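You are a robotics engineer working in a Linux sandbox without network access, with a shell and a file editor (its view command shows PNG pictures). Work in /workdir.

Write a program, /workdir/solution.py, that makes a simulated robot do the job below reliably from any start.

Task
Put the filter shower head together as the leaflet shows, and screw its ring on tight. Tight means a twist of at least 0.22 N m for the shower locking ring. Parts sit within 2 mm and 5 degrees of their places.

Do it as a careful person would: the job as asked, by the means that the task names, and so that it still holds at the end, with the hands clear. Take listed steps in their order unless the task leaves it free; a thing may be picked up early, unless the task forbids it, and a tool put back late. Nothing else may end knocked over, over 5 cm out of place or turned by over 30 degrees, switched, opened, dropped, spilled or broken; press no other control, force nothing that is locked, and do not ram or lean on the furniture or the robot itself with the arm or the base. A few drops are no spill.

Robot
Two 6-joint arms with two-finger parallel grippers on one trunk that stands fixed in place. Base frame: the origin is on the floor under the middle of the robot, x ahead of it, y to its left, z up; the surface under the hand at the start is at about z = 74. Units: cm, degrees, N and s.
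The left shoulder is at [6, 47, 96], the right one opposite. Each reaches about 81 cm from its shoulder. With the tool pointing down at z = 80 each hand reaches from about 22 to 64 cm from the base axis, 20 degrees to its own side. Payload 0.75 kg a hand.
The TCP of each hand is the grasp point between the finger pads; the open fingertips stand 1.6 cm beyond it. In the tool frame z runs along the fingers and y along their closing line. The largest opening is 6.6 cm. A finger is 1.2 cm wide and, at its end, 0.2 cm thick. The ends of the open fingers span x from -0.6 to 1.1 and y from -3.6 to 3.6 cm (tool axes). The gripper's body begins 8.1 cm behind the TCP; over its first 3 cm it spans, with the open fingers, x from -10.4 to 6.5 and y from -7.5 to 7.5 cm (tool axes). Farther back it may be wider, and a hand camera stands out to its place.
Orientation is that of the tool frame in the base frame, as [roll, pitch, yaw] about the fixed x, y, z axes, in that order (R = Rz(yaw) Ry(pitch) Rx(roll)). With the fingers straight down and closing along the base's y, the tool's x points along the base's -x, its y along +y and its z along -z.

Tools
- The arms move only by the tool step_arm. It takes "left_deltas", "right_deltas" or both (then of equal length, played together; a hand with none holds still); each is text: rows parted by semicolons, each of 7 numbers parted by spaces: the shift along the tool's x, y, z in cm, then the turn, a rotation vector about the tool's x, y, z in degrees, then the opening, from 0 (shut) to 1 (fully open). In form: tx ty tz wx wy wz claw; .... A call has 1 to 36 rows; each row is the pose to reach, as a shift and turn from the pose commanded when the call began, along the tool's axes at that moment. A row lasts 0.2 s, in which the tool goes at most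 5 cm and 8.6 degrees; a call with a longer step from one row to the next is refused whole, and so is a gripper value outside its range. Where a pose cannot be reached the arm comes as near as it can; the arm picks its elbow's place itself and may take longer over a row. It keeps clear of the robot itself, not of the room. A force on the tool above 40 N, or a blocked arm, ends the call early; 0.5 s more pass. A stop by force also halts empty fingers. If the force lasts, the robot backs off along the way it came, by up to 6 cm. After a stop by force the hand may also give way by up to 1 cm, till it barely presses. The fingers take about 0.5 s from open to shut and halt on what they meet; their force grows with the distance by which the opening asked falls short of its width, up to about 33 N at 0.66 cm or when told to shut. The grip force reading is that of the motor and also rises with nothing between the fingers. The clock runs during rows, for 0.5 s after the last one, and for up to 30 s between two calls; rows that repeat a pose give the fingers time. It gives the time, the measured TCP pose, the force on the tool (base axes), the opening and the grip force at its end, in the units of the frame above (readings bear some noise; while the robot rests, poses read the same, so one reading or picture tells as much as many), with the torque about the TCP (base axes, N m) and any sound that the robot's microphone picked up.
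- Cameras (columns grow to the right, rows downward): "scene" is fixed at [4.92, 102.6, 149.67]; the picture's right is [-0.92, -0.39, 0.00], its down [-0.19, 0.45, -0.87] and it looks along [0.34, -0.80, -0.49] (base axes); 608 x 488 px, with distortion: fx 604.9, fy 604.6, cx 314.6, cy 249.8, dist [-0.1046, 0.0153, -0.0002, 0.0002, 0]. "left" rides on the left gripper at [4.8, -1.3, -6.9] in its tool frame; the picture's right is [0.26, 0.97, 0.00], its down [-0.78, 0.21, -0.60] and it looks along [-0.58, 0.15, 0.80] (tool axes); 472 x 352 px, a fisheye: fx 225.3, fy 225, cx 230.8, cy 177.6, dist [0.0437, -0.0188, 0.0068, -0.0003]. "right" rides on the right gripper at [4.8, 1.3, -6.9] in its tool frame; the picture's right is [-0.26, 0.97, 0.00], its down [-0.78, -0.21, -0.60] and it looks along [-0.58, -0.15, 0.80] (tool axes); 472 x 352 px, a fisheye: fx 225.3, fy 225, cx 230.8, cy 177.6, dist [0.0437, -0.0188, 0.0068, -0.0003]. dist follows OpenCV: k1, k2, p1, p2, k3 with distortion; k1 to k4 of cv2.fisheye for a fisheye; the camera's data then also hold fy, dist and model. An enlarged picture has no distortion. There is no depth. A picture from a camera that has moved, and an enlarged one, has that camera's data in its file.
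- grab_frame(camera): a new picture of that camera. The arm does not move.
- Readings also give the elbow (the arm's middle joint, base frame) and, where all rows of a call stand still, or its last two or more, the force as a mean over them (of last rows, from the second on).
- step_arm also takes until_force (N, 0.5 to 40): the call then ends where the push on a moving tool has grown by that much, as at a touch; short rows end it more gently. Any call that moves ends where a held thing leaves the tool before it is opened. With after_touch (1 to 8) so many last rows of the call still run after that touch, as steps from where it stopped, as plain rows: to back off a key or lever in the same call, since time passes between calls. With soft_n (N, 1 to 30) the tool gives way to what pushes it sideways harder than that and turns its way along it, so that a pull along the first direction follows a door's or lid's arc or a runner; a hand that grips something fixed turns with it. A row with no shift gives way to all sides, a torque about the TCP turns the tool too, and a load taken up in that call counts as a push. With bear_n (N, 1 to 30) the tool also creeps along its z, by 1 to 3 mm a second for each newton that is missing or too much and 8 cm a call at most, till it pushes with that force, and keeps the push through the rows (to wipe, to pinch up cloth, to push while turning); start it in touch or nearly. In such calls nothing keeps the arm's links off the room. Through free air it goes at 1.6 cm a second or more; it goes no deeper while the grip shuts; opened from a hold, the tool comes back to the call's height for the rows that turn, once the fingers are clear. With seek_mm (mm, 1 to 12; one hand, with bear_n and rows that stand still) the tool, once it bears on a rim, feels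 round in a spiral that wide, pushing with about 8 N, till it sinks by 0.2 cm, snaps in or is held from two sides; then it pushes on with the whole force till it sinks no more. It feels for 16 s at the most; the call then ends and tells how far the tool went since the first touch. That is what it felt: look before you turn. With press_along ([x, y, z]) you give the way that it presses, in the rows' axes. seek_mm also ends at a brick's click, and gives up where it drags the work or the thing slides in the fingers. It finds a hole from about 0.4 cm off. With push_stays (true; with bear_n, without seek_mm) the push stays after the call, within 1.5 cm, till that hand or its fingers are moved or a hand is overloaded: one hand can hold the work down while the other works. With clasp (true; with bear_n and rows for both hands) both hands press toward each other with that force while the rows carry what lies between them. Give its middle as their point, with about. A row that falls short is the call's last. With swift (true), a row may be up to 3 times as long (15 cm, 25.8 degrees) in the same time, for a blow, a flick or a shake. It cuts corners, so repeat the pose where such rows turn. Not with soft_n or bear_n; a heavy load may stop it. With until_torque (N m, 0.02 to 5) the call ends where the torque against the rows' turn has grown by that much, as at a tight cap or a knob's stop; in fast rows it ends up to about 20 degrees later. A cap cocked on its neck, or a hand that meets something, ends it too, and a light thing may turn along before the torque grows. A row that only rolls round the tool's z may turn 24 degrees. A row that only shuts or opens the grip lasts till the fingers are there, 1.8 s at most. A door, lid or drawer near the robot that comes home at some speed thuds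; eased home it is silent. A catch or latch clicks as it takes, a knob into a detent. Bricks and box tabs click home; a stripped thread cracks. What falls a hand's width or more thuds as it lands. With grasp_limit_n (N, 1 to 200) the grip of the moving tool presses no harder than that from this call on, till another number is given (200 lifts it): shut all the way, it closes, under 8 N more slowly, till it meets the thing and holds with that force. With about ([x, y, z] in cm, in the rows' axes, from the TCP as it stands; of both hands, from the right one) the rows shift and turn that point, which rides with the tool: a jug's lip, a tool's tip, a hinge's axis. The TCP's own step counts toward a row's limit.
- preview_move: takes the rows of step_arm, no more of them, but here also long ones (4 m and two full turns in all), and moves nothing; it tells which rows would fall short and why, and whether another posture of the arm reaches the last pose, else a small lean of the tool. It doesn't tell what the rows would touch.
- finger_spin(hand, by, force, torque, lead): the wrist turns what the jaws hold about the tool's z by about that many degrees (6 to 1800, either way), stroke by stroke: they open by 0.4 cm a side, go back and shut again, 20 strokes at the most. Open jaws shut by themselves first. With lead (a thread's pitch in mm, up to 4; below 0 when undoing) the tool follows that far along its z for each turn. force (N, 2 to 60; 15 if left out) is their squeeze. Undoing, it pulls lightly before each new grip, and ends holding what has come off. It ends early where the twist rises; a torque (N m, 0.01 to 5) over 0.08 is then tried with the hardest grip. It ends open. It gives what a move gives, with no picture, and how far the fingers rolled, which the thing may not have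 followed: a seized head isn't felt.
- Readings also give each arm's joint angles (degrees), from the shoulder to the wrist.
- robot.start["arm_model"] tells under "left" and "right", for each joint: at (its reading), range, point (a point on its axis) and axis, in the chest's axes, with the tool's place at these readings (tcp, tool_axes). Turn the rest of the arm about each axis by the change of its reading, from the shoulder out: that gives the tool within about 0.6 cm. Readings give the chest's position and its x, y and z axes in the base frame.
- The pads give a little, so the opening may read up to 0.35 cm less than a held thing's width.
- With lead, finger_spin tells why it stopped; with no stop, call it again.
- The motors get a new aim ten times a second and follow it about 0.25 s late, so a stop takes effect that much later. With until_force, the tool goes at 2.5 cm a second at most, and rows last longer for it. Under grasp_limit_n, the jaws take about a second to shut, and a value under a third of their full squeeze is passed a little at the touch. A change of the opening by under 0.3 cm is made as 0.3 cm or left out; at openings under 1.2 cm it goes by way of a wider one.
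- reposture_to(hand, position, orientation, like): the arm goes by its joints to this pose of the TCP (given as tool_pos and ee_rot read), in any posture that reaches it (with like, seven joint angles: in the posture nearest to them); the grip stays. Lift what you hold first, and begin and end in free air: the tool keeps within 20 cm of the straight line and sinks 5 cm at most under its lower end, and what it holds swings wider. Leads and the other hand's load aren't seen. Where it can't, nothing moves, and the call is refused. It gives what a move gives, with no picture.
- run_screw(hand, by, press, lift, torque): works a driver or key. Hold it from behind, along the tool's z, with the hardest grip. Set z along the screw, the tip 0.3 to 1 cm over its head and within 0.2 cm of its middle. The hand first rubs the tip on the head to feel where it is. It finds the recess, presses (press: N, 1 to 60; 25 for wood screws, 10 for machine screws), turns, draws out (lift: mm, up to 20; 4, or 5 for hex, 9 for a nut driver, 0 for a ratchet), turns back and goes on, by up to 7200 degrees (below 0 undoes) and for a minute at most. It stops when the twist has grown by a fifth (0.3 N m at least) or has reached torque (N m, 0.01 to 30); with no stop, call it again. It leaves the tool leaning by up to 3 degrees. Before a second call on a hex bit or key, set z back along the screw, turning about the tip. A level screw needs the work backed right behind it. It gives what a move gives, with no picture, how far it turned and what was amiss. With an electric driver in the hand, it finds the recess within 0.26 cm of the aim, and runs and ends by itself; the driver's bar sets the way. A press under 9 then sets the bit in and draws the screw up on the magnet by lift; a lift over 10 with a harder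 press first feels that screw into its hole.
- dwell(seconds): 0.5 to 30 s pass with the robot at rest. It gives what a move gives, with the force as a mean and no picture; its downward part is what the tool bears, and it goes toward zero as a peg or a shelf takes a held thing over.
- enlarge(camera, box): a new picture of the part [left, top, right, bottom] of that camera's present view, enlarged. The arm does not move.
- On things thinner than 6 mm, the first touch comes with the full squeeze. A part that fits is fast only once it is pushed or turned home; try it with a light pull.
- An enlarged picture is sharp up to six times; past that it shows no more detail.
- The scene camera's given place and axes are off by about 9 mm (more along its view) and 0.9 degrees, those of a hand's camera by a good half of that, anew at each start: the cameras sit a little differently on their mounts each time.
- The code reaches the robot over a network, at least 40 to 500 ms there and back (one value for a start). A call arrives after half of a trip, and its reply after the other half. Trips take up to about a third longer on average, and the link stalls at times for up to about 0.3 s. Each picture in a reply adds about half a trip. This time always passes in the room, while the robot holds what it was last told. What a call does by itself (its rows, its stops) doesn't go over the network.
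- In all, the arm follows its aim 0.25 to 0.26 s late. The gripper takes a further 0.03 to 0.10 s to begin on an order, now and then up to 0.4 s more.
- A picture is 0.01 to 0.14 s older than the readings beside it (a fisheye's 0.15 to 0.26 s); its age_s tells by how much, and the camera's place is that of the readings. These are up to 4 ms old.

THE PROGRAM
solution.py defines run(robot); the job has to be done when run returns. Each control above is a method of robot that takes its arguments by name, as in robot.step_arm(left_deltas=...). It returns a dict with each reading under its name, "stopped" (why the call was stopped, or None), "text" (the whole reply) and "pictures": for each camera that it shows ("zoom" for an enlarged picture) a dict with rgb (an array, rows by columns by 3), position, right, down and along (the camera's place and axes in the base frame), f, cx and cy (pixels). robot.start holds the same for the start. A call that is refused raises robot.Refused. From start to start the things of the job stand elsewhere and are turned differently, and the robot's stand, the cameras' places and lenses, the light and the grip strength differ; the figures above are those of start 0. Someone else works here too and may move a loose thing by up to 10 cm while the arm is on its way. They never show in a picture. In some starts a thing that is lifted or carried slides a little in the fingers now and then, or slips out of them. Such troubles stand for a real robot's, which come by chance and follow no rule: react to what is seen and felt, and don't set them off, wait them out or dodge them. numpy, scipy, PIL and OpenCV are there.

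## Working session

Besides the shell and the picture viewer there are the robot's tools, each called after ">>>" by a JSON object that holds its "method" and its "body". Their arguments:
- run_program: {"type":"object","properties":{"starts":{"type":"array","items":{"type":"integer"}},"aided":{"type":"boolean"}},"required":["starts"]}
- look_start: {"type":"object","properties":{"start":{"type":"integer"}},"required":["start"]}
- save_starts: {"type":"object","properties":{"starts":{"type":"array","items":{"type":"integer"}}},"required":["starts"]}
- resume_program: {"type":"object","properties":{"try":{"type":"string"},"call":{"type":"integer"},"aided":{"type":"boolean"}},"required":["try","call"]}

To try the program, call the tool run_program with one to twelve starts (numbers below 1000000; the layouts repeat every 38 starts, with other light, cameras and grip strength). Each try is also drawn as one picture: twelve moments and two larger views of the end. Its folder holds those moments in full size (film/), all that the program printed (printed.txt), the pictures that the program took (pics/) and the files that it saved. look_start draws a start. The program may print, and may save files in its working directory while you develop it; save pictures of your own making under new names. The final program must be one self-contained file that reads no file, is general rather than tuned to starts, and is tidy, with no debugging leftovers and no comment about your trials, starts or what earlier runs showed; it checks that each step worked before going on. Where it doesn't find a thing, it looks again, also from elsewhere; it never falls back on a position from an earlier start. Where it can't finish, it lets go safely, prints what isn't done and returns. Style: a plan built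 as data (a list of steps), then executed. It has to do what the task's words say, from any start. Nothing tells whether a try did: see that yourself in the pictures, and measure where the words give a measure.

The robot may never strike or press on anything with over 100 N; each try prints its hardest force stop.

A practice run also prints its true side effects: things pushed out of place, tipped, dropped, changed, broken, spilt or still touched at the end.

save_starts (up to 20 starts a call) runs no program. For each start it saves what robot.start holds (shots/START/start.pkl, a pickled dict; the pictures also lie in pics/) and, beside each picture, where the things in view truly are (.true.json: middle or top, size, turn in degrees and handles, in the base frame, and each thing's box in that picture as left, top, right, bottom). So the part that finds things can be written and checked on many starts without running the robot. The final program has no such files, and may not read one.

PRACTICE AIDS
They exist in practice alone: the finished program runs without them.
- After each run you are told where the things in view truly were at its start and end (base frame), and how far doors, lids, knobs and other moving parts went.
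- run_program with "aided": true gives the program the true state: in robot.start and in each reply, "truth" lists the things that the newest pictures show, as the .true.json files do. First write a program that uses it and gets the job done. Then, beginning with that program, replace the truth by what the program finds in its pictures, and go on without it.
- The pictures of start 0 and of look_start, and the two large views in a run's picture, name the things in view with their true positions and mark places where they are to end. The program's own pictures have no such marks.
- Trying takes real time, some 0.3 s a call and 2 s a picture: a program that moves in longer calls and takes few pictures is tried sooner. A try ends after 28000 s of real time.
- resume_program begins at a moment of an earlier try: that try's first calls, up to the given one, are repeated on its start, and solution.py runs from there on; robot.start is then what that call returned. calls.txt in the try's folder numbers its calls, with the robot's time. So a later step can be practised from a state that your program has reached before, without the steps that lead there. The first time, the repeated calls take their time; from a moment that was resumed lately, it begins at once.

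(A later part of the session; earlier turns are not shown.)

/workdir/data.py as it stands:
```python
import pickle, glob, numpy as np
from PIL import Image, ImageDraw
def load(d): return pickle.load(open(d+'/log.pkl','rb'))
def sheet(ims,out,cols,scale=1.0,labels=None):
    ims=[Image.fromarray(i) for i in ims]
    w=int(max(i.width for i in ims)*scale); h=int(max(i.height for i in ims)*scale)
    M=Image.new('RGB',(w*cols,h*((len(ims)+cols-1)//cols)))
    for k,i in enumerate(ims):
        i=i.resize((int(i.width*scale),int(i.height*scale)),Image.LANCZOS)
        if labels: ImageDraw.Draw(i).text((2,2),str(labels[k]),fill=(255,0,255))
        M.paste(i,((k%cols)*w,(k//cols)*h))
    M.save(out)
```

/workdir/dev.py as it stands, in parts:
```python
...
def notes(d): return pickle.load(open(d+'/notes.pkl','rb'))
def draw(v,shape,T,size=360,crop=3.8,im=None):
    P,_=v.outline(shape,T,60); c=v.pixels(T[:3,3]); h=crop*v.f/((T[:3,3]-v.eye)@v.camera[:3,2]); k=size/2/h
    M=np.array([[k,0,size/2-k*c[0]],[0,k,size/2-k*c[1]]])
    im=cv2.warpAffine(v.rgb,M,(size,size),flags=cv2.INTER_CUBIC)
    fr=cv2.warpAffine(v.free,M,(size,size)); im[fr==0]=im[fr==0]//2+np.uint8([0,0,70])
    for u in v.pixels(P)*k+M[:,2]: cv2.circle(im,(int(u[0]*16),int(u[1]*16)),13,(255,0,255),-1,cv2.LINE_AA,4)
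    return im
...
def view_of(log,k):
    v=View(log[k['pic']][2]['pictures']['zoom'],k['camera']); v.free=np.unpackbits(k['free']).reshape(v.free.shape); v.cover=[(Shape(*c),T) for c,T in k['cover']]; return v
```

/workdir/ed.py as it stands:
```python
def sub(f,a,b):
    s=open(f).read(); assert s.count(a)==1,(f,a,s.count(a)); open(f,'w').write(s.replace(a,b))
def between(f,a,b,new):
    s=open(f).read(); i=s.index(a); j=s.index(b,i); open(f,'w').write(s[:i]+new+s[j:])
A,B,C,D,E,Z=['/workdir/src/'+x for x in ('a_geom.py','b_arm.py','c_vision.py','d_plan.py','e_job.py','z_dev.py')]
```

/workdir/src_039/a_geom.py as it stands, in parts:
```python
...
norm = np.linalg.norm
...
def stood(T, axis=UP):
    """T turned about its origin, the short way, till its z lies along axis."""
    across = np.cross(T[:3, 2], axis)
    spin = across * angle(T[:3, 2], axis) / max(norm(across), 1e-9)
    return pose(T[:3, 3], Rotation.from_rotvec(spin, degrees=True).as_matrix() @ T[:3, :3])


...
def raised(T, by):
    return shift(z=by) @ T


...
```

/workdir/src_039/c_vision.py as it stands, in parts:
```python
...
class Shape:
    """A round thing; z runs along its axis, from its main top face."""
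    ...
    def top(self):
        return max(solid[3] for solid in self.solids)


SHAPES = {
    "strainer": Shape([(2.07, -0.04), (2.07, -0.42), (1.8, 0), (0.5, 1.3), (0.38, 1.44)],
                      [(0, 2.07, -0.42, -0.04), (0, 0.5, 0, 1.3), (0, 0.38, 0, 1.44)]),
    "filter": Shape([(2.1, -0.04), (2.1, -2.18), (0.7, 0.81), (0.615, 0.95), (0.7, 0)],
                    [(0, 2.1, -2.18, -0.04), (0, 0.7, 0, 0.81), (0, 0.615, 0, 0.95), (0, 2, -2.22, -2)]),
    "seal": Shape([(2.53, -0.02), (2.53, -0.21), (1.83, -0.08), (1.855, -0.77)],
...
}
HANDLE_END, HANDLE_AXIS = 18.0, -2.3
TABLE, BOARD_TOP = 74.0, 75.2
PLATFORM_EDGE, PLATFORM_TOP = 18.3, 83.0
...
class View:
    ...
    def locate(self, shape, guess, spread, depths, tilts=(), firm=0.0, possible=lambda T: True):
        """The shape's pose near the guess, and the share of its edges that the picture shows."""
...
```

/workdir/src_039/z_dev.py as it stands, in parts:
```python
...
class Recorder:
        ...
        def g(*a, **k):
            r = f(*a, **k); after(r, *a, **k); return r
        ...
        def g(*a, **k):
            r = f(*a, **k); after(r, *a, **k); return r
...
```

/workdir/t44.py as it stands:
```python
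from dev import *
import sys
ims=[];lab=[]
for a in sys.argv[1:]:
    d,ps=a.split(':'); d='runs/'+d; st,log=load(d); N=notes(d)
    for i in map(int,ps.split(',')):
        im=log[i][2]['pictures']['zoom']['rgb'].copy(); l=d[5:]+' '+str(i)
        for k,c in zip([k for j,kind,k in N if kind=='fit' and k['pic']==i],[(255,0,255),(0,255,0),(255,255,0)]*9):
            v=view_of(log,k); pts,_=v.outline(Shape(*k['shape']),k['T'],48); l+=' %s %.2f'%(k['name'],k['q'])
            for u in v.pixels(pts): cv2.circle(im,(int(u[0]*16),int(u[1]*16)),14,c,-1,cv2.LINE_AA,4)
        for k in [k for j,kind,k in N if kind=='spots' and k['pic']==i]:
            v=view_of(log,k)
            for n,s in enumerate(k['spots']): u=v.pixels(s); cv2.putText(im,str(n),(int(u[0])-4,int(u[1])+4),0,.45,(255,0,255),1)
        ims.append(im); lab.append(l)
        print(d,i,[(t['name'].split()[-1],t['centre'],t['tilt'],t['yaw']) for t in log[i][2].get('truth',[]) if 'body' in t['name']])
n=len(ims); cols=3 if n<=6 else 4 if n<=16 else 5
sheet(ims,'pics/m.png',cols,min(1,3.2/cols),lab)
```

View /workdir/runs/040_start97/film.png

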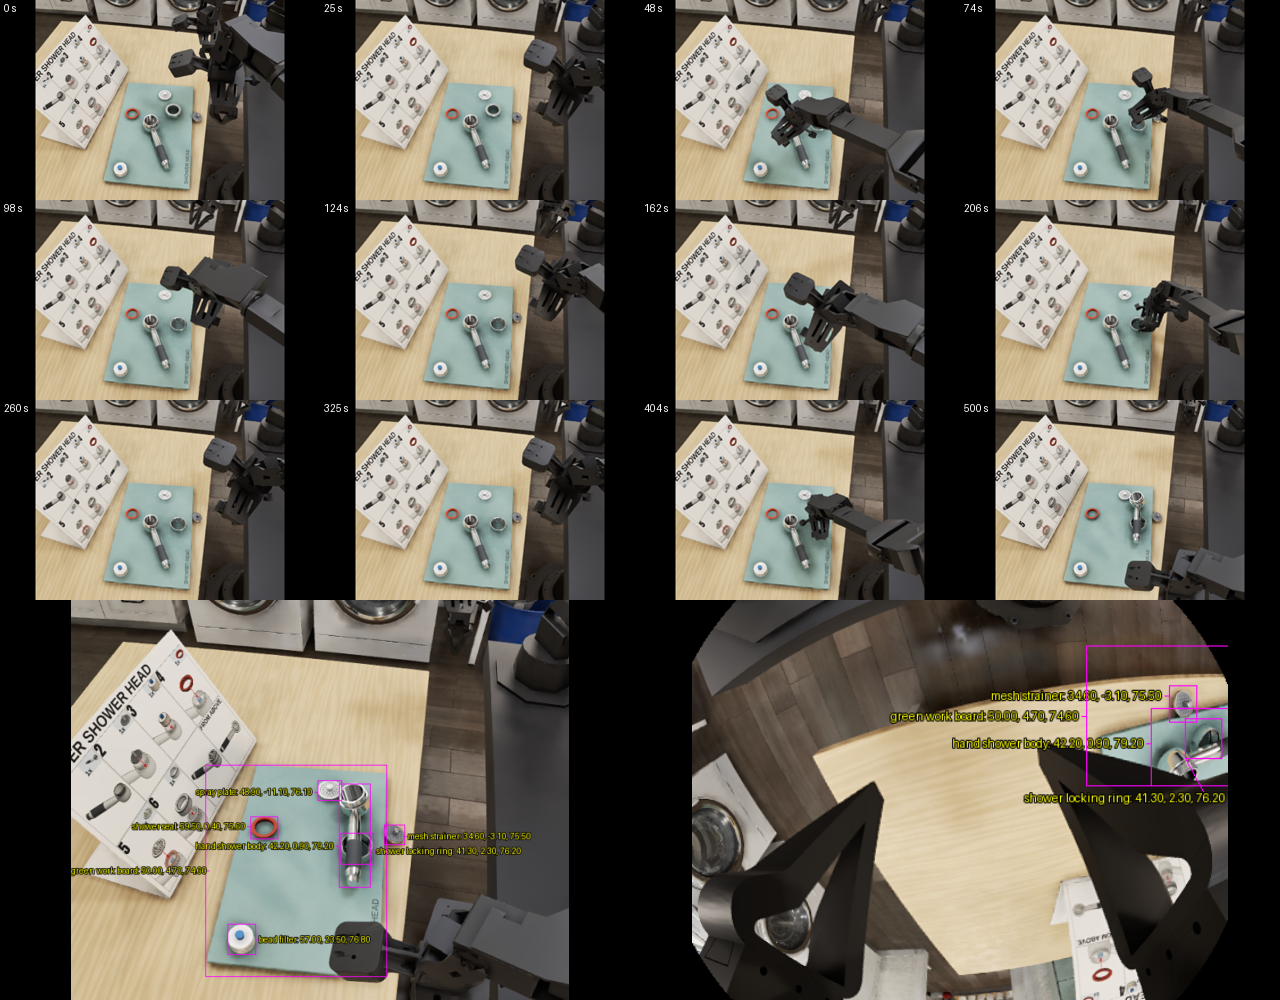

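```bash
cd /workdir; cut -c1-200 runs/040_start97/trace.txt | sed -n '1,400p' | awk '$1>=18 && $1<=110' | grep -v "fit .* 0\.[0-2]" | head -120
```

```text
 18   27.9    fit ring 0.61 [43.63 -3.25 77.35] [-0.  -1.4] moved [-0.29 -0.87 -0.16]
 18   27.9 choose ring left (315, 20)
 19   30.6       move l [42.6 -2.3 81.1] miss [-0.01  0.04 -0.01] q [-55.  50.  60.   5.  49. -12.] 
 20   30.6    calib left [-0.05 -0.05  0.1  -0.11  1.31  0.15] [43.52 -3.45 77.26] [ 0.1 -0.7]
 21   32.6       move l [42.8 -2.7 80. ] miss [ 0.03  0.24 -0.4 ] q [-55.  52.  59.   5.  48. -13.] 
 22   34.8       move l [43.4 -3.3 77.7] miss [-0.02 -0.03 -0.11] q [-54.  56.  56.   5.  47. -12.] 
 23   36.3    grip left 0.0 -> 5.78 32.6
 24   38.1       move l [43.4 -3.3 80.3] miss [ 0.1  -0.23  0.6 ] q [-54.  54.  56.   5.  50. -12.] [-0.3, -0.1, -7.9]
 25   41.2 step_arm stopped in row 9 (left hand): the held thing left the tool; the commanded pose is now the measured one
 25   41.2 TROUBLE the left arm was stopped: stopped in row 9 (left hand): the held thing left the tool; the commanded pose is now the measured one
 26   42.6    grip left 0.0 -> 0.0 22.7
 27   44.1    grip left 1.1 -> 1.1 0.1
 28   45.5       move l [47.6 14.7 88.1] miss [ 0.11  0.1  -0.14] q [-38.  27.  89.   1.  42.  -5.] 
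 29   48.1       move r [ 30. -16. 110.] miss [-0.1  0.1  0. ] q [ 55. -15. 104. -10.  57.  41.] 
 35   54.2       move l [ 30.  16. 110.] miss [ 0.27 -0.14 -0.46] q [-55. -15. 104.   7.  57. -42.] 
 40   54.2 DONE find the body and the parts from call 29
 40   54.2 LIE 12.26 [42.08 -5.34 79.8 ] -80.0 ['ring']
 40   54.2 choose ring left (315, 0)
 41   60.7       move r [ 28. -36.  98.] miss [-0.21 -0.27 -0.12] q [ 27. -20. 125.  -3.  73.  25.] 
 42   63.8       move l [41.1  3.1 85.6] miss [ 0.03 -0.31  0.96] q [-51.  49.  53.  -0.  76.  -6.] 
 43   63.8    fit ring 0.4 [40.6   3.03 76.03] [-21.8  19.9] moved [-0.47 -0.06 -1.27]
 43   63.8 choose ring left (315, 0)
 44   67.9       move l [39.2  4.3 79.4] miss [-0.32  0.34 -0.26] q [-54.  35.  97.  22.  16. -30.] 
 45   67.9 TROUBLE the ring is not where it was
 46   69.9       move l [39.6  3.9 82.6] miss [ 0.02 -0.14  0.14] q [-54.  32.  97.  18.  20. -25.] [-0.3, 0.0, -7.3]
 47   71.5       move l [39.5  4.1 87. ] miss [ 0.06 -0.06  0.05] q [-54.  27.  96.  14.  26. -21.] 
 48   74.0       move r [ 30. -16. 110.] miss [-0.04  0.29  0.16] q [ 55. -15. 104.  -9.  58.  40.] 
 56   81.7       move l [ 30.  16. 110.] miss [ 0.3  -0.35 -0.42] q [-55. -15. 104.   6.  56. -41.] 
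 63   88.0       move r [ 30. -14. 104.] miss [ 0.04 -0.1  -0.16] q [42.  4. 92. 23. 78. 21.] 
 67   92.2       move l [ 30.  14. 104.] miss [-0.15  0.06  0.09] q [-42.   5.  92. -26.  78. -23.] 
 72   92.2    fit ring 0.35 [40.19  4.33 77.09] [-12.7  10.5] moved [-0.44  0.48 -0.07]
 73   97.8       move r [ 40. -20. 104.] miss [ 0.13 -0.12 -0.11] q [ 37.  -7. 109.   3.  42.  18.] 
 76   97.8    fit ring 0.38 [42.03  3.98 76.  ] [ 10.6 -21.5] moved [ 1.54  1.74 -1.16]
 77  102.1       move l [ 40.  20. 104.] miss [ 0.13  0.06 -0.  ] q [-37.  -7. 109.  -6.  41. -19.] 
 86  109.6       move r [ 26. -24. 104.] miss [-0.16  0.18  0.06] q [ 47. -26. 122.   0.  59.  30.] 
 90  113.7       move l [ 26.  24. 104.] miss [ 0.03  0.04 -0.24] q [-47. -25. 121.  -3.  60. -32.] 
 94  117.5       move r [ 30. -12. 108.] miss [-0.05 -0.23  0.61] q [ 55. -10. 107.  -0.  45.  37.] 
 97  120.7       move l [ 30.  12. 108.] miss [-0.16 -0.    0.63] q [-55. -10. 107.  -2.  45. -39.] 
101  120.7    fit ring 0.33 [39.93  3.45 76.93] [ 0.3 -0.5] moved [-0.84  0.62 -0.23]
104  127.2       move r [ 28. -36.  98.] miss [ 0.01 -0.07 -0.05] q [ 27. -20. 126.  -3.  73.  25.] 
105  130.3       move l [49.6  6.6 87. ] miss [-0.15  0.26 -0.03] q [-43.  47.  53.  -0.  67. -75.] 
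107  132.5       move l [49.1  7.  89.9] miss [ 0.17 -0.23  0.39] q [-43.  43.  56.   0.  68. -76.] 
108  132.5    fit ring 0.34 [49.57  4.8  82.23] [-28.4  -1.7] moved [-1.05 -0.83  0.61]
108  132.5 SEAT ring False
108  132.5 TRUTH bo[47.2, 11.4]/0/79.8/-60 st[34.6, -3.1]/18/77.1/6 fi[57.0, 23.5]/0/78.4/167 se[59.5, 0.4]/0/76.0/76 pl[48.9, -11.1]/0/77.0/-110 ri[41.2, 2.7]/180/77.1/-9
108  132.5 TROUBLE not found: ring
109  135.7       move r [ 30. -14. 104.] miss [-0.15  0.26  0.28] q [42.  4. 93. 22. 78. 22.] 
```

```bash
cd /workdir; grep -H "left the tool" runs/*/printed.txt | cut -c1-140; ls -d runs/0[2-4]*/ | wc -l; grep -H -c "" runs/0[2-4]*/calls.txt | awk -F: '$2>200' | wc -l; grep -h "TRUTH" runs/*/trace.txt | grep -oE "(st|fi|se|pl|ri|bo)\[[^]]*\]/(1[0-9][0-9]|[5-9][0-9])/[0-9.]*" | sort | uniq -c
```

```text
runs/014_start0/printed.txt:Could not lay the body within reach: the left arm was stopped: stopped in row 3 (left hand): the held thing left
runs/014_start0/printed.txt:Could not lay the body within reach: the left arm was stopped: stopped in row 3 (left hand): the held thing left
runs/014_start0/printed.txt:Could not lay the body within reach: the left arm was stopped: stopped in row 4 (left hand): the held thing left
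runs/014_start0/printed.txt:Could not lay the body within reach: the left arm was stopped: stopped in row 4 (left hand): the held thing left
runs/014_start0/printed.txt:Could not lay the body within reach: the left arm was stopped: stopped in row 4 (left hand): the held thing left
runs/014_start18/printed.txt:Could not put the seal in: the right arm was stopped: stopped in row 4 (right hand): the held thing left the to
runs/014_start2/printed.txt:Could not put the seal in: the right arm was stopped: stopped in row 5 (right hand): the held thing left the too
runs/022_start14/printed.txt:Could not put the locking ring on: the right arm was stopped: stopped in row 6 (right hand): the held thing lef
runs/022_start17/printed.txt:Could not put the locking ring on: the right arm was stopped: stopped in row 5 (right hand): the held thing lef
runs/023_start4/printed.txt:Could not lay the body within reach: the left arm was stopped: stopped in row 9 (left hand): the held thing left
runs/024_start12/printed.txt:Could not put the locking ring on: the right arm was stopped: stopped in row 4 (right hand): the held thing lef
runs/024_start45/printed.txt:Could not put the locking ring on: the right arm was stopped: stopped in row 5 (right hand): the held thing lef
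runs/025_start40/printed.txt:Could not put the filter in: the left arm was stopped: stopped in row 5 (left hand): the held thing left the to
runs/027_start46/printed.txt:Could not lay the body within reach: the left arm was stopped: stopped in row 8 (left hand): the held thing lef
runs/027_start46/printed.txt:Could not put the locking ring on: the left arm was stopped: stopped in row 6 (left hand): the held thing left 
runs/029_start22/printed.txt:Could not put the spray plate on: the right arm was stopped: stopped in row 7 (right hand): the held thing left
runs/029_start22/printed.txt:Could not put the locking ring on: the right arm was stopped: stopped in row 5 (right hand): the held thing lef
runs/030_start79/printed.txt:Could not lay the body within reach: the right arm was stopped: stopped in row 5 (right hand): the held thing l
runs/030_start79/printed.txt:Could not put the filter in: the left arm was stopped: stopped in row 1 (left hand): the held thing left the to
runs/031_start26/printed.txt:Could not lay the body within reach: the right arm was stopped: stopped in row 5 (right hand): the held thing l
runs/032_start28/printed.txt:Could not put the seal in: the right arm was stopped: stopped in row 7 (right hand): the held thing left the to
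runs/034_start30/printed.txt:Could not put the filter in: the right arm was stopped: stopped in row 14 (right hand): the held thing left the
runs/040_start33/printed.txt:Could not lay the body within reach: the left arm was stopped: stopped in row 8 (left hand): the held thing lef
runs/040_start97/printed.txt:Could not lay the body within reach: the left arm was stopped: stopped in row 9 (left hand): the held thing lef
71
65
      3 bo[29.7, 47.5]/90/80.0
      1 ri[36.1, -1.2]/180/82.3
      6 ri[37.6, -2.0]/165/83.1
      3 ri[41.2, 2.7]/180/77.1
      1 ri[42.5, 3.4]/180/77.1
      5 se[27.8, 4.7]/62/80.4
      3 st[40.2, 73.6]/180/75.9
```

```bash
cd /workdir; cut -c1-200 runs/040_start33/trace.txt | grep -E -B6 -A22 "TROUBLE" | grep -v "fit .* 0\.[0-2]" | head -60; grep -E "RING|calib |hsnap|fit stack" runs/040_start33/trace.txt | tail -30 | cut -c1-200
```

```text
 35   58.0       move l [44.2 19.8 83.7] miss [-0.21  0.   -0.08] q [-35.  32.  88.  -1.  60.  30.] 
 36   58.0    hsnap 0.76 [-0.05 -0.02  0.  ]
 37   60.0       move l [44.2 19.8 80.2] miss [-0.04  0.05 -0.02] q [-35.  35.  89.  -1.  54.  30.] 
 38   62.1       move l [44.2 19.8 77.7] miss [ 0.01 -0.03  0.08] q [-35.  38.  90.  -1.  52.  30.] 
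 39   63.8    grip left 0.0 -> 2.35 32.9
 40   66.7 step_arm stopped in row 8 (left hand): the held thing left the tool; the commanded pose is now the measured one
 40   66.7 TROUBLE the left arm was stopped: stopped in row 8 (left hand): the held thing left the tool; the commanded pose is now the measured one
 41   68.1    grip left 0.0 -> 0.0 25.4
 42   69.6    grip left 1.1 -> 1.09 0.1
 43   71.0       move l [44.1 20.  84.5] miss [ 0.06 -0.02  0.04] q [-35.  31.  88.  -2.  61.  31.] [-1.5, 1.6, -8.0]
 44   72.5       move l [44. 20. 87.] miss [ 0.14 -0.01  0.03] q [-35.  28.  87.  -2.  64.  31.] 
 45   75.1       move r [ 30. -16. 110.] miss [0.01 0.1  0.04] q [ 55. -14. 104.  -7.  57.  42.] 
 47   75.1    handle 0.53 -60.0
 47   75.1 DONE find the body and the parts from call 45
 47   75.1 LIE 5.19 [36.96 -1.98 79.8 ] -80.0 []
 47   75.1 choose body left (0, 0)
 48   78.9       move r [ 28. -36.  98.] miss [-0.12 -0.14 -0.26] q [ 27. -19. 125.  -0.  74.  26.] 
 49   80.7       move l [44.2 18.6 93.9] miss [ 0.04 -0.01 -0.16] q [-36.  26.  77.  -1.  77.  31.] 
 51   80.7    handle 0.64 -64.5
 51   80.7 choose body left (0, 0)
 52   83.8       move l [43.9 20.1 83.7] miss [-0.17  0.18 -0.11] q [-35.  31.  89.  -1.  59.  30.] 
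 53   83.8    hsnap 0.76 [-0.08 -0.03  0.  ]
 54   85.9       move l [43.9 20.  80.2] miss [-0.07 -0.04 -0.01] q [-35.  35.  90.  -1.  54.  30.] 
 55   88.0       move l [43.9 20.  77.7] miss [0.03 0.01 0.09] q [-35.  37.  91.  -1.  51.  30.] 
 56   89.6    grip left 0.0 -> 2.35 33.7
 57   92.7       move l [43.8 20.  83. ] miss [ 0.24 -0.09  0.55] q [-35.  32.  90.  -1.  58.  30.] [-1.3, 2.6, -11.2]
 58   96.6       move l [36.   3.1 83. ] miss [-0.04 -0.26  0.51] q [-55.  45.  66.  -1.  69.  26.] 
  7   10.8    calib left [-0.02 -0.42  0.47  0.5   0.73  0.14] [45.77 15.12 75.2 ] [ 0. -0.]
  7   10.8    calib right [-0.25 -0.22  0.08  0.29  0.63  0.22] [45.75 15.14 75.19] [-0. -0.]
 10   12.6    fit stack 0.21 [54.    5.63 79.38] [ 0.1 -0. ] moved [-1.59 -1.72 -0.42]
 11   12.6    fit stack 0.55 [46.44 14.86 79.95] [-0.1 -0.2] moved [-1.63 -2.35  0.15]
 20   30.6    calib left [-0.55 -0.09  0.18  1.22  0.91 -1.04] [32.67  3.17 75.83] [0.1 0.4]
 36   58.0    hsnap 0.76 [-0.05 -0.02  0.  ]
 53   83.8    hsnap 0.76 [-0.08 -0.03  0.  ]
 70  114.5    calib left [-0.61  0.13 -0.04  1.31  1.01 -1.2 ] [46.45 29.16 75.67] [-0.2  0.1]
 94  154.8    calib left [-0.6   0.03  0.07  1.29  0.95 -1.15] [56.59 26.66 77.39] [ 0.2 -0. ]
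100  166.6    fit stack 0.68 [36.99 -1.98 79.83] [0.3 0.1] moved [ 0.03  0.01 -0.  ]
102  168.8    fit stack 0.69 [36.97 -2.01 79.85] [0.2 0.1] moved [-0.02 -0.03  0.02]
107  176.3    fit stack 0.69 [36.98 -2.   79.89] [-0.  -0.1] moved [0.   0.   0.04]
120  198.7    calib left [-0.58  0.05  0.03  1.27  0.98 -1.15] [57.03  8.1  75.99] [-0.2 -0. ]
126  210.7    fit stack 0.62 [37.01 -2.14 79.96] [-0.1 -0. ] moved [ 0.04 -0.13  0.11]
128  212.9    fit stack 0.64 [37.02 -2.13 79.91] [-0.1 -0.2] moved [ 0.01  0.   -0.05]
131  217.1    fit stack 0.65 [37.   -2.12 79.93] [-0.2 -0. ] moved [-0.02  0.01  0.03]
148  247.8    fit stack 0.72 [37.34 -2.34 80.01] [-0.2 -0. ] moved [ 0.32 -0.21  0.1 ]
150  250.1    fit stack 0.7 [37.36 -2.34 80.03] [-0.1 -0.1] moved [0.02 0.   0.02]
152  252.8    fit stack 0.6 [37.38 -2.32 80.02] [-0.2 -0.1] moved [ 0.02  0.02 -0.01]
163  271.6    calib left [-0.57  0.07  0.05  1.28  0.92 -1.18] [44.98  4.86 77.25] [ 0.2 -0.2]
170  283.4    fit stack 0.73 [37.05 -2.17 79.81] [-0.3  0.2] moved [-0.31  0.17 -0.22]
172  285.7    fit stack 0.65 [37.06 -2.17 79.83] [-0.4  0.3] moved [0.01 0.   0.02]
177  292.8    fit stack 0.75 [37.06 -2.17 79.84] [-0.3  0.3] moved [-0.01 -0.    0.  ]
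189  311.9    fit stack 0.62 [36.85 -2.35 80.01] [-0.1  0.2] moved [-0.21 -0.18  0.17]
192  318.8    hsnap 0.83 [-0.02 -0.    0.  ]
198  336.1 RING [37.33 -2.65 81.72] 0.84 in hand [0.6  0.08 3.22] bo[35.8, 4.9]/0/79.8/-78 ri[37.4, -2.6]/0/81.3/88
209  366.1 RING [37.42 -2.75 81.57] 0.68 in hand [0.08 0.18 4.71] bo[35.8, 4.8]/0/79.8/-78 ri[37.4, -2.6]/0/81.2/162
220  396.0 RING [37.41 -2.8  81.39] 0.52 in hand [ 0.04 -0.01  4.62] bo[35.8, 4.8]/0/79.8/-78 ri[37.4, -2.7]/0/81.0/-119
232  426.7 RING [37.49 -2.84 81.26] 0.36 in hand [0.1  0.09 4.67] bo[35.9, 4.7]/0/79.8/-78 ri[37.5, -2.7]/0/80.9/-42
238  440.7 RING [37.35 -2.76 81.08] 0.36 in hand [ 0.02 -0.01  0.24] bo[35.9, 4.7]/0/79.8/-78 ri[37.5, -2.7]/0/80.7/80
```

```bash
cd /workdir; grep -lE "(st|fi|se|pl|ri|bo)\[[^]]*\]/(1[0-9][0-9]|[5-9][0-9])/" runs/*/trace.txt; for r in 022_start14 022_start17 024_start12 024_start45 027_start46 023_start4 025_start40 030_start79 034_start30; do echo == $r; cut -c1-100 runs/$r/printed.txt | head -5;  grep -B3 "step_arm stopped.*left the tool" runs/$r/trace.txt | cut -c1-150; done
```

```text
runs/023_start12/trace.txt
runs/025_start57/trace.txt
runs/027_start46/trace.txt
runs/040_start97/trace.txt
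== 022_start14
Could not put the locking ring on: the right arm was stopped: stopped in row 6 (right hand): the hel
161  247.3       move r [ 50.9 -10.8  77.4] miss [0.02 0.09 0.03] q [40. 60. 47. -1. 72. 10.] 
162  248.9    grip right 0.0 -> 5.77 19.0
163  250.5       move r [ 50.8 -10.9  79.9] miss [0.33 0.28 1.  ] q [40. 58. 47. -2. 75. 10.] [-0.9, -1.7, -7.7]
164  252.8 step_arm stopped in row 6 (right hand): the held thing left the tool; the commanded pose is now the measured one
== 022_start17
Could not put the spray plate on: the plate is not where it was
Could not put the locking ring on: the right arm was stopped: stopped in row 5 (right hand): the hel
166  269.2       move r [29.1 -5.  77.3] miss [0.01 0.04 0.02] q [61. 40. 87. -1. 51.  0.] 
167  271.0    grip right 0.0 -> 5.79 19.0
168  272.8       move r [29.2 -5.1 79.8] miss [-0.17 -0.19  0.05] q [61. 37. 86. -1. 54.  1.] [-0.2, 0.4, -8.9]
169  274.7 step_arm stopped in row 5 (right hand): the held thing left the tool; the commanded pose is now the measured one
== 024_start12
Could not put the seal in: the seal is not where it was
Could not put the locking ring on: the right arm was stopped: stopped in row 4 (right hand): the hel
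166  250.6       move r [33.9 -5.3 77.3] miss [ 0.05 -0.01  0.01] q [55. 43. 80.  1. 58. -4.] 
167  252.2    grip right 0.0 -> 5.68 19.4
168  253.8       move r [33.9 -5.3 79.8] miss [-0.04 -0.05  0.01] q [55. 40. 80.  1. 61. -5.] [-1.8, -3.0, -9.0]
169  256.2 step_arm stopped in row 4 (right hand): the held thing left the tool; the commanded pose is now the measured one
== 024_start45
Could not put the locking ring on: the right arm was stopped: stopped in row 5 (right hand): the hel
175  238.0       move r [47.3 -0.9 77.6] miss [0.09 0.07 0.03] q [48. 62. 42.  1. 67.  5.] 
176  239.6    grip right 0.0 -> 5.65 19.8
177  241.2       move r [47.3 -0.9 80.1] miss [-0.05  0.04  0.09] q [48. 61. 40.  1. 70.  5.] [19.6, 22.5, -4.4]
178  243.4 step_arm stopped in row 5 (right hand): the held thing left the tool; the commanded pose is now the measured one
== 027_start46
Could not put the strainer in: the body is not where it was
Could not lay the body within reach: the left arm was stopped: stopped in row 8 (left hand): the hel
Could not put the locking ring on: the left arm was stopped: stopped in row 6 (left hand): the held 
Could not put the locking ring on: the ring has caught on the way down
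Could not put the locking ring on: the ring is not seated
 94  163.4       move l [32.9 10.  80. ] miss [-0.1   0.02  0.03] q [-53.  33.  93.   1.  56.  35.] 
 95  165.7       move l [32.9 10.  77.5] miss [-0.11 -0.04 -0.04] q [-53.  36.  94.   1.  52.  35.] 
 96  167.4    grip left 0.0 -> 2.35 22.2
 97  170.6 step_arm stopped in row 8 (left hand): the held thing left the tool; the commanded pose is now the measured one
--
235  416.3       move l [42.4  3.8 77.4] miss [ 0.02 -0.01  0.03] q [-49.  56.  53.   0.  73.  -3.] 
236  418.2    grip left 0.0 -> 5.83 21.6
237  420.0       move l [42.5  3.6 79.9] miss [ 0.23 -0.24  0.86] q [-49.  55.  53.   0.  74.  -3.] [-0.6, 2.4, -8.1]
238  422.5 step_arm stopped in row 6 (left hand): the held thing left the tool; the commanded pose is now the measured one
== 023_start4
Could not lay the body within reach: the left arm was stopped: stopped in row 9 (left hand): the hel
Could not put the seal in: the fingers missed the seal
 32   40.6       move l [34.3  8.6 80.3] miss [-0.11 -0.1  -0.25] q [ -54.   36.   87.    1.   56. -102.] 
 33   42.6       move l [34.3  8.6 77.8] miss [ 0.07 -0.07  0.2 ] q [ -54.   40.   87.    1.   53. -102.] 
 34   44.0    grip left 0.0 -> 2.35 22.0
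 35   46.8 step_arm stopped in row 9 (left hand): the held thing left the tool; the commanded pose is now the measured one
== 025_start40
Could not put the filter in: the left arm was stopped: stopped in row 5 (left hand): the held thing 
Could not put the filter in: injected loss
Could not put the spray plate on: injected loss
Could not put the spray plate on: the plate is not seated
Could not screw the ring tight: injected ring loss
 53   82.2       move l [51.   8.1 79.3] miss [-0.03 -0.01  0.02] q [-40.  54.  55.  -3.  61.   4.] 
 54   84.0    grip left 0.0 -> 1.28 18.3
 55   85.6       move l [51.2  8.  81.8] miss [ 0.03 -0.09  0.44] q [-40.  53.  53.  -3.  64.   4.] [7.1, -5.0, -7.1]
 56   87.8 step_arm stopped in row 5 (left hand): the held thing left the tool; the commanded pose is now the measured one
== 030_start79
Could not lay the body within reach: the right arm was stopped: stopped in row 5 (right hand): the h
Could not put the filter in: the left arm was stopped: stopped in row 1 (left hand): the held thing 
 22   34.0       move r [45.4 -7.3 77.6] miss [-0.04 -0.03 -0.05] q [45. 55. 56.  1. 70.  0.] 
 23   35.4    grip right 0.0 -> 5.81 32.9
 24   37.1       move r [45.5 -7.2 80.2] miss [0.   0.   0.55] q [45. 53. 55.  1. 72. -0.] [-2.0, -0.9, -7.1]
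 25   39.4 step_arm stopped in row 5 (right hand): the held thing left the tool; the commanded pose is now the measured one
--
101  168.3       move l [61.   5.9 79. ] miss [ 0.06 -0.08 -0.13] q [-38.  64.  38.   4.  47. -11.] 
102  170.4    grip left 0.0 -> 1.28 18.9
103  172.1       move l [61.   6.  81.6] miss [ 0.29 -0.24  1.09] q [-38.  62.  40.   4.  48. -11.] [5.8, -5.2, -6.8]
104  173.1 step_arm stopped in row 1 (left hand): the held thing left the tool; the commanded pose is now the measured one
== 034_start30
Could not put the filter in: the right arm was stopped: stopped in row 14 (right hand): the held thi
Could not put the locking ring on: the ring has caught on the way down
 80  122.5       move r [61.5 -3.5 78.4] miss [-0.06 -0.06 -0.06] q [35. 66. 41. 15. 39.  9.] 
 81  124.0    grip right 0.0 -> 1.25 21.9
 82  125.7       move r [61.6 -3.4 81. ] miss [0.31 0.23 1.07] q [35. 64. 41. 14. 42. 10.] [-2.7, -1.8, -7.2]
 83  129.7 step_arm stopped in row 14 (right hand): the held thing left the tool; the commanded pose is now the measured one
```

```bash
cd /workdir; grep -E "fit ring 0\.[3-9]" runs/040_start97/trace.txt | cut -c1-120 | head -30; python3 t44.py 040_start97:43,72,76,101,108
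```

```text
 10   12.4    fit ring 0.32 [58.54  1.37 76.6 ] [1.6 1.6] moved [-0.74  0.14 -0.56]
 11   12.4    fit ring 0.32 [52.29  7.04 78.68] [0.1 0. ] moved [-1.15 -1.26  1.52]
 13   12.4    fit ring 0.34 [58.42 26.3  76.31] [-0.7 -0.3] moved [ 1.82  1.93 -0.85]
 14   12.4    fit ring 0.6 [43.92 -2.38 77.51] [-0.4 -0.2] moved [-0.5  -0.2   0.35]
 18   27.9    fit ring 0.61 [43.63 -3.25 77.35] [-0.  -1.4] moved [-0.29 -0.87 -0.16]
 20   30.6    fit ring 0.55 [43.43 -3.48 77.33] [ 0.1 -0.8] moved [-0.2  -0.23 -0.02]
 40   54.2    fit ring 0.41 [41.06  3.09 77.3 ] [-0.6  1.1] moved [-0.21  0.45  0.14]
 43   63.8    fit ring 0.4 [40.6   3.03 76.03] [-21.8  19.9] moved [-0.47 -0.06 -1.27]
 72   92.2    fit ring 0.35 [40.19  4.33 77.09] [-12.7  10.5] moved [-0.44  0.48 -0.07]
 76   97.8    fit ring 0.38 [42.03  3.98 76.  ] [ 10.6 -21.5] moved [ 1.54  1.74 -1.16]
 92  113.7    fit ring 0.35 [41.03  3.59 77.3 ] [-0.1  0.1] moved [-0.1   1.65  0.14]
101  120.7    fit ring 0.33 [39.93  3.45 76.93] [ 0.3 -0.5] moved [-0.84  0.62 -0.23]
108  132.5    fit ring 0.34 [49.57  4.8  82.23] [-28.4  -1.7] moved [-1.05 -0.83  0.61]
112  135.7    fit ring 0.32 [51.58  5.53 78.3 ] [-1.4  0.3] moved [-0.94 -1.29  1.14]
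130  156.6    fit ring 0.36 [41.48  2.86 77.41] [  8.8 -18.4] moved [0.98 0.62 0.25]
145  172.4    fit ring 0.32 [41.14  3.48 77.23] [ 0.9 -3.2] moved [-0.23  1.54  0.07]
154  179.2    fit ring 0.36 [39.98  3.57 77.48] [-22.8  21.9] moved [-0.8   0.74  0.32]
168  189.3    fit ring 0.42 [41.13  3.15 77.23] [-0.8  1. ] moved [-0.4   0.27  0.07]
171  198.9    fit ring 0.42 [40.44  2.87 75.98] [-20.   -1.9] moved [-0.69 -0.29 -1.25]
173  205.7    fit ring 0.32 [40.96  2.36 76.01] [  8.2 -10.6] moved [ 0.52 -0.51  0.03]
181  211.8    fit ring 0.35 [56.81 23.28 76.44] [1.6 0.6] moved [-1.31  1.61 -0.72]
189  222.2    fit ring 0.32 [40.37  4.44 76.49] [ 1.2 -2.2] moved [-0.26  0.59 -0.67]
193  227.6    fit ring 0.39 [41.77  3.5  76.56] [  8.4 -22.1] moved [ 1.28  1.02 -0.6 ]
208  242.5    fit ring 0.37 [41.18  3.45 77.16] [-0.6  0.3] moved [-0.19  0.54  0.  ]
219  250.2    fit ring 0.34 [39.85  3.5  76.96] [ 0.2 -0.7] moved [-0.91  0.68 -0.2 ]
223  255.5    fit ring 0.35 [53.2   8.13 76.95] [-11.2   2.9] moved [-0.25 -0.18 -0.21]
232  260.0    fit ring 0.31 [40.37  3.63 77.06] [ 1.1 -0.5] moved [-0.91  0.99 -0.1 ]
237  270.6    fit ring 0.34 [50.28  4.82 80.22] [-24.5   1.8] moved [-0.33  0.11 -0.42]
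239  273.0    fit ring 0.33 [50.4   4.82 80.48] [ 1.4 -2.1] moved [-0.21  0.1  -0.17]
245  277.4    fit ring 0.38 [52.72  8.61 76.23] [-0.7  2.3] moved [-0.13  0.08 -0.93]
runs/040_start97 43 [('body', [47.2, 11.4, 77.5], 0, -60.0)]
runs/040_start97 72 [('body', [47.2, 11.4, 77.5], 0, -60.0)]
runs/040_start97 76 [('body', [47.2, 11.4, 77.5], 0, -60.0)]
runs/040_start97 101 [('body', [47.2, 11.4, 77.5], 0, -60.0)]
runs/040_start97 108 [('body', [47.2, 11.4, 77.5], 0, -60.0)]
```

View /workdir/pics/m.png

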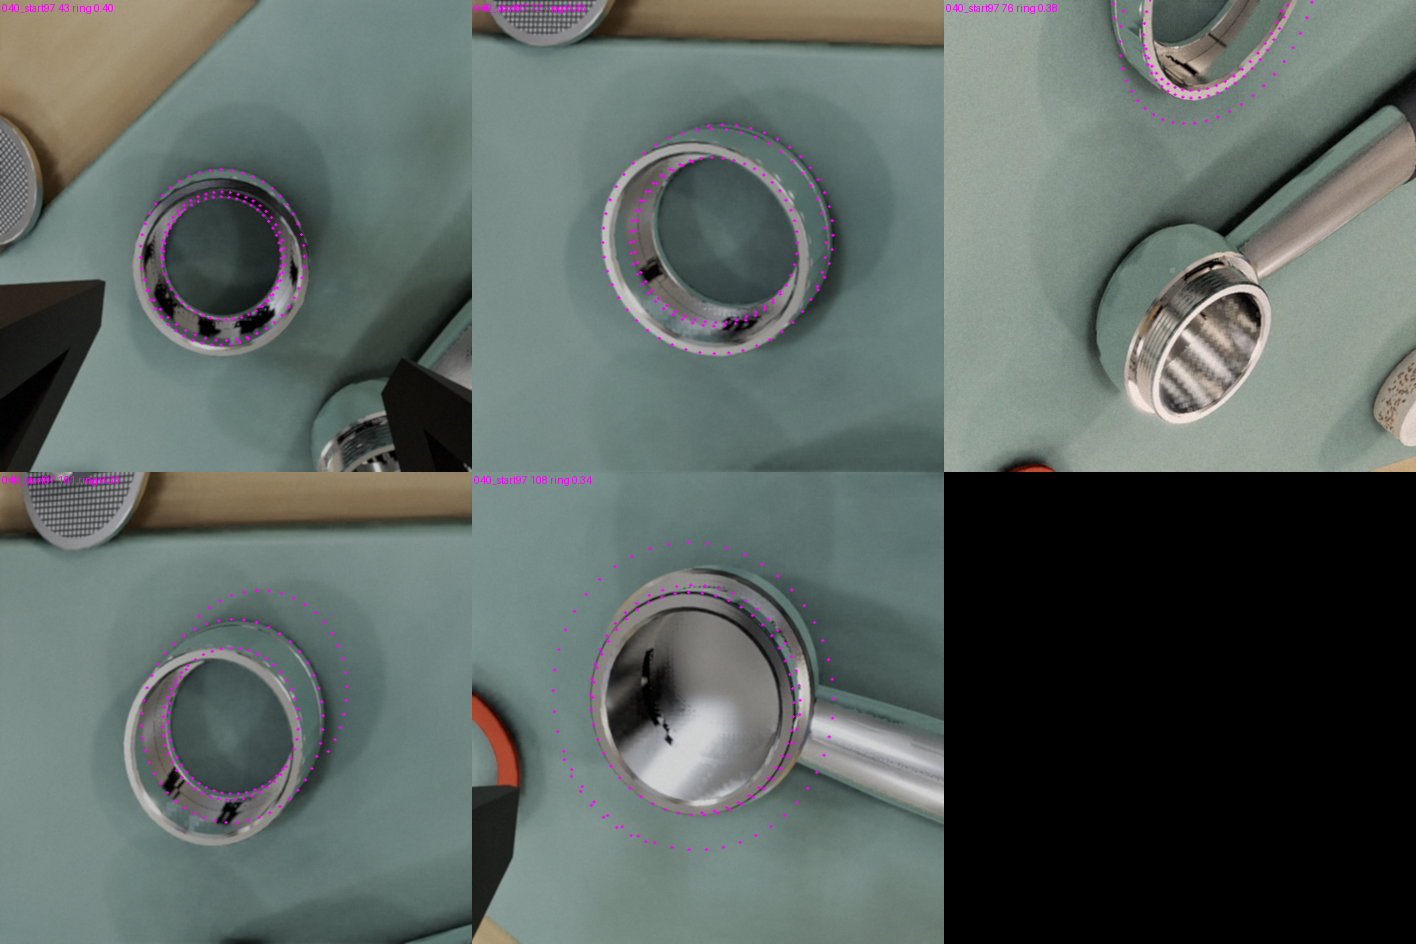

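```bash
cd /workdir; python3 - <<'E'
import pickle,glob
st=pickle.load(open(sorted(glob.glob('shots/*/start.pkl'))[0],'rb'))
for s in ('left','right'):
    m=st['arm_model'][s]
    for k,v in m.items():
        if isinstance(v,list) and isinstance(v[0],dict):
            for j in v: print(s,j)
        else: print(s,k,v)
E
cat mc.py | head -60; grep -h "choose" runs/03*/trace.txt | awk '{print $4,$NF}' | sort | uniq -c
```

```text
left at [25.63, 2.52, 0.0, 91.1, -0.03, 87.0, 25.63]
left range [[-175.0, 175.0], [-104.0, 70.0], [0.0, 0.0], [2.0, 178.0], [-175.0, 175.0], [-105.0, 126.0], [-175.0, 175.0]]
left point [[6.0, 47.0, -4.8], [6.0, 47.0, 0.0], [6.0, 47.0, 0.0], [12.56, 43.85, 29.71], [30.55, 35.22, 28.44], [39.55, 30.9, 27.81], [39.45, 30.96, 17.34]]
left axis [[0.0, 0.0, -1.0], [0.4326, 0.9016, 0.0], [0.0, 0.0, 0.0], [0.4326, 0.9016, 0.0], [-0.8998, 0.4317, 0.0632], [0.4326, 0.9016, 0.0006], [0.0095, -0.0052, 0.9999]]
left slides [False, False, False, False, False, False, False]
left tcp [39.37, 31.01, 7.84]
left tool_axes [[-1.0, -0.0008, 0.0087], [-0.0007, 1.0, 0.0052], [-0.0087, 0.0052, -0.9999]]
right at [54.28, 28.38, 0.0, 57.46, 0.01, 94.98, 54.03]
right range [[-175.0, 175.0], [-104.0, 70.0], [0.0, 0.0], [2.0, 178.0], [-175.0, 175.0], [-105.0, 126.0], [-175.0, 175.0]]
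right point [[6.0, -47.0, -4.81], [6.0, -47.0, 0.0], [6.0, -47.0, 0.0], [17.38, -31.17, 23.56], [29.03, -14.97, 25.02], [34.85, -6.88, 25.74], [34.76, -7.0, 15.27]]
right axis [[0.0, 0.0, 1.0], [-0.8119, 0.5838, 0.0], [0.0, 0.0, 0.0], [-0.8119, 0.5838, 0.0], [0.5823, 0.8097, 0.0725], [-0.8119, 0.5838, 0.0001], [-0.0084, -0.0115, -0.9999]]
right slides [False, False, False, False, False, False, False]
right tcp [34.69, -7.11, 5.77]
right tool_axes [[-1.0, -0.0035, 0.0077], [-0.0036, 0.9999, -0.0115], [-0.0076, -0.0115, -0.9999]]
"""planner-only Monte Carlo: mc.py first count"""
import os; os.environ['OMP_NUM_THREADS']=os.environ['OPENBLAS_NUM_THREADS']='1'
from dev import *
import sys,time,inspect
from multiprocessing import Pool
def aside(w,arm,name,in_hand):
    if 'places' in inspect.signature(w.put_aside).parameters: return w.put_aside(arm,name,in_hand,w.free_places(name))
    return w.put_aside(arm,name,in_hand)
def scene(seed):
    r=np.random.default_rng(seed); w,arms,th=true_world(int(r.choice([0,3,14,3,14,6,7,15,16,19,9,1,4,11,12,13,17,18])))
    for a in arms: a.error=r.normal(0,1,6)*(1,1.5,2,2,2,2); a.joints=a.solve(pose(own_side(a,PARKING))@FINGERS_DOWN)
    D=shift(*r.uniform(-1.5,1.5,2)); w.board=D@w.board; w.things={k:D@w.things[k] for k in ('body','ring')}
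    for k in r.permutation(['strainer','filter','seal','plate']):
        while True:
            p=apply(w.board,(r.uniform(-14,14),r.uniform(-30,28),0)); T=w.resting(k,p)
            if 20<p[0]<64 and room_between(posts(k,T),w.obstacles())>2.5: break
        w.things[str(k)]=T
    return w,arms
def go(seed):
    t0=time.time(); w,arms=scene(seed); out=[]; start={k:T[:2,3].round(0).tolist() for k,T in w.things.items()}
    def take(name):
        c,arm,spin,tilt=w.choose_grip(arms,name); out.append(f'{name[:3]}:{arm.side[0]}{tilt}')
        if c>=IMPOSSIBLE: raise Trouble(f'grip {name} {c:.0f}')
        tool=grip_pose(name,w.things[name],spin,tilt)
        ob=w.obstacles(name); cr=w.crowding(tool,HANDLING[name].approach,ob)
        if cr>8: out.append(f'CROWD{cr:.0f}')
        return arm,inv(tool)@w.things.pop(name)
    def down(arm,name,ih):
        c,T=aside(w,arm,name,ih)
        if c>=IMPOSSIBLE: raise Trouble(f'down {name}')
        w.things[name]=T; out.append('v(%.0f,%.0f%s)'%(*T[:2,3],'T'*int(inside_board(w.board,T[:3,3])<0)))
    try:
        if not w.body_lies_well():
            c,target=w.choose_lie()
            if c>=IMPOSSIBLE: raise Trouble('lie')
            w.kept_free=target; out.append('lie%.0f(%.0f,%.0f)'%(c,*target[:2,3]))
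            for name in w.in_the_way(target): arm,ih=take(name); down(arm,name,ih)
            if w.choose_carry(arms,target)[0]>=IMPOSSIBLE: raise Trouble('carry')
            w.things['body']=target; w.kept_free=None
        for name in ('strainer','filter','seal','plate','ring'):
            for n in range(5):
                arm,ih=take(name)
                if w.put_in(arm,name,ih,slack=6)[0]<IMPOSSIBLE: w.seated[name]=HANDLING[name].seat; break
                down(arm,name,ih)
            else: raise Trouble('loop '+name)
        res='ok'
    except Trouble as e: res='FAIL '+str(e)+' '+str(start)
    return f'{seed} b({w.board[0,3]:.0f},{w.board[1,3]:.0f}) {time.time()-t0:.0f}s '+' '.join(out)+' '+res
if __name__=='__main__':
    a,n=map(int,sys.argv[1:3])
    with Pool(os.cpu_count()) as p:
        for line in p.imap(go,range(a,a+n)): print(line,flush=True)
     14 body -30)
     10 body 0)
      3 body 10)
      4 body 20)
      8 filter 0)
      8 filter 20)
      3 filter 30)
      1 filter 37)
      6 filter 62)
      8 plate 0)
      5 plate 10)
      1 plate 20)
     18 ring 0)
      6 ring 10)
      8 ring 20)
     25 seal 0)
      1 seal 10)
      4 seal 20)
      4 seal 37)
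     15 strainer 0)
      1 strainer 10)
      2 strainer 30)
```

```bash
cd /workdir; python3 - <<'E'
from ed import *
sub(C,'''        return max(solid[3] for solid in self.solids)

''','''        return max(solid[3] for solid in self.solids)

    def upturned(self, circles):
        """The shape upside down, with the edges that show best then."""
        return Shape(circles, [(inner, outer, -top, -bottom) for inner, outer, bottom, top in self.solids])

''')
sub(C,'''HANDLE_END, HANDLE_AXIS = 18.0, -2.3
''','''UNDERSIDES = {
    "strainer": [(2.07, 0.42), (2.07, 0.04), (1.8, 0.42)],
    "filter": [(2.1, 2.18), (2.1, 0.04)],
    "seal": [(2.53, 0.21), (2.53, 0.02), (2.14, 0.77), (1.855, 0.77), (1.83, 0.08)],
    "plate": [(2.54, 0.29), (2.555, 0.15), (1.7, 0.7)],
    "ring": [(2.93, 1.91), (2.6, 1.91), (2.12, 0.29), (2.165, 0), (2.89, 0.03)],
}
PARTS = tuple(UNDERSIDES)
UPTURNED = {name: "upturned " + name for name in PARTS}
SHAPES |= {UPTURNED[name]: SHAPES[name].upturned(UNDERSIDES[name]) for name in PARTS}
HANDLE_END, HANDLE_AXIS = 18.0, -2.3
''')
E
cat > t49.py <<'E'
from dev import *
d='runs/040_start97'; st,log=load(d); N=notes(d)
ims=[];lab=[]
for j,kind,k in N:
    if kind=='fit' and k['name']=='ring' and norm(k['guess'][:2,3]-(41.2,2.7))<3 or kind=='fit' and k['name']=='ring' and j<25 and k['q']>0.5:
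        v=view_of(log,k); g=stood(k['guess']); 
        if j>25: g[2,3]=77.16
        T,s=v.locate(SHAPES['upturned ring'],raised(g,-1.96),2.5,range(-2,3),(15,30))
        print(j,round(k['q'],2),round(s,2),T[:3,3],np.degrees(T[:2,2]))
        if len(ims)<16: ims.append(draw(v,SHAPES['upturned ring'],T)); lab.append('%d %.2f'%(j,s))
sheet(ims,'pics/m.png',4,1,lab)
E
python3 t49.py
```

```text
14 0.6 0.3 [43.08 -3.03 77.32] [-2.53 -0.18]
18 0.61 0.32 [44.66 -3.69 75.07] [-21.09  22.64]
20 0.55 0.28 [44.01 -3.87 75.36] [ 9.47 -7.55]
40 0.41 0.59 [41.08  3.08 75.32] [-0.75 -0.51]
43 0.4 0.64 [40.82  2.83 75.26] [ 0.33 -2.4 ]
45 0.22 0.52 [40.33  2.34 75.33] [-0.09 -0.03]
72 0.35 0.54 [40.75  3.89 74.49] [-0.87 -1.9 ]
76 0.38 0.53 [40.84  3.31 74.99] [-2.16  0.1 ]
92 0.35 0.58 [40.98  3.68 75.46] [ 0.63 -0.22]
101 0.33 0.59 [40.68  3.02 75.15] [-0.61 -0.86]
130 0.36 0.43 [40.78  3.19 75.15] [-2.19  0.27]
145 0.32 0.57 [41.08  3.62 75.26] [-0.13 -0.68]
154 0.36 0.56 [40.73  2.99 74.92] [-0.06  0.03]
168 0.42 0.59 [41.12  3.18 75.3 ] [-1.04 -0.95]
171 0.42 0.64 [40.79  2.83 75.28] [ 0.4  -2.53]
173 0.32 0.63 [40.87  2.48 75.44] [-1.17 -2.63]
189 0.32 0.53 [41.04  3.95 74.61] [-1.21 -1.9 ]
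193 0.39 0.53 [40.77  3.23 75.15] [-1.76 -0.06]
208 0.37 0.57 [41.14  3.49 75.25] [-0.18 -0.52]
219 0.34 0.57 [40.68  3.03 75.02] [-0.34 -0.41]
232 0.31 0.58 [41.18  3.05 75.07] [-0.58 -0.19]
260 0.01 0.0 [41.39  0.27 74.49] [0. 0.]
268 0.4 0.59 [41.18  3.   75.31] [-0.55  0.21]
272 0.37 0.58 [41.    3.71 75.44] [ 0.54 -0.34]
282 0.35 0.56 [40.69  3.   74.96] [-0.46 -0.51]
293 0.35 0.59 [41.16  3.12 75.23] [-0.92 -0.84]
305 0.34 0.52 [40.64  3.94 74.68] [ 1.58 -0.18]
322 0.41 0.61 [40.91  2.43 74.66] [-0.19  0.77]
329 0.34 0.61 [40.79  2.82 75.26] [ 0.45 -1.61]
337 0.4 0.63 [40.98  2.65 75.07] [-0.19  0.62]
340 0.32 0.58 [40.95  3.78 75.49] [ 0.71 -0.28]
345 0.44 0.6 [40.72  3.47 75.05] [-0.53 -0.41]
348 0.46 0.65 [40.86  2.83 75.3 ] [ 0.31 -2.33]
350 0.41 0.65 [40.89  2.52 75.45] [-0.86 -2.53]
356 0.35 0.57 [40.64  2.57 75.17] [-0.61 -1.64]
369 0.31 0.55 [41.04  3.29 75.45] [ 0.61 -0.25]
378 0.32 0.55 [40.89  2.79 74.95] [-0.32 -0.13]
385 0.43 0.6 [41.04  3.17 74.96] [-0.64 -0.44]
388 0.47 0.64 [40.94  2.51 75.3 ] [ 0.49 -2.32]
390 0.2 0.49 [41.02  1.65 74.97] [0.71 1.96]
```

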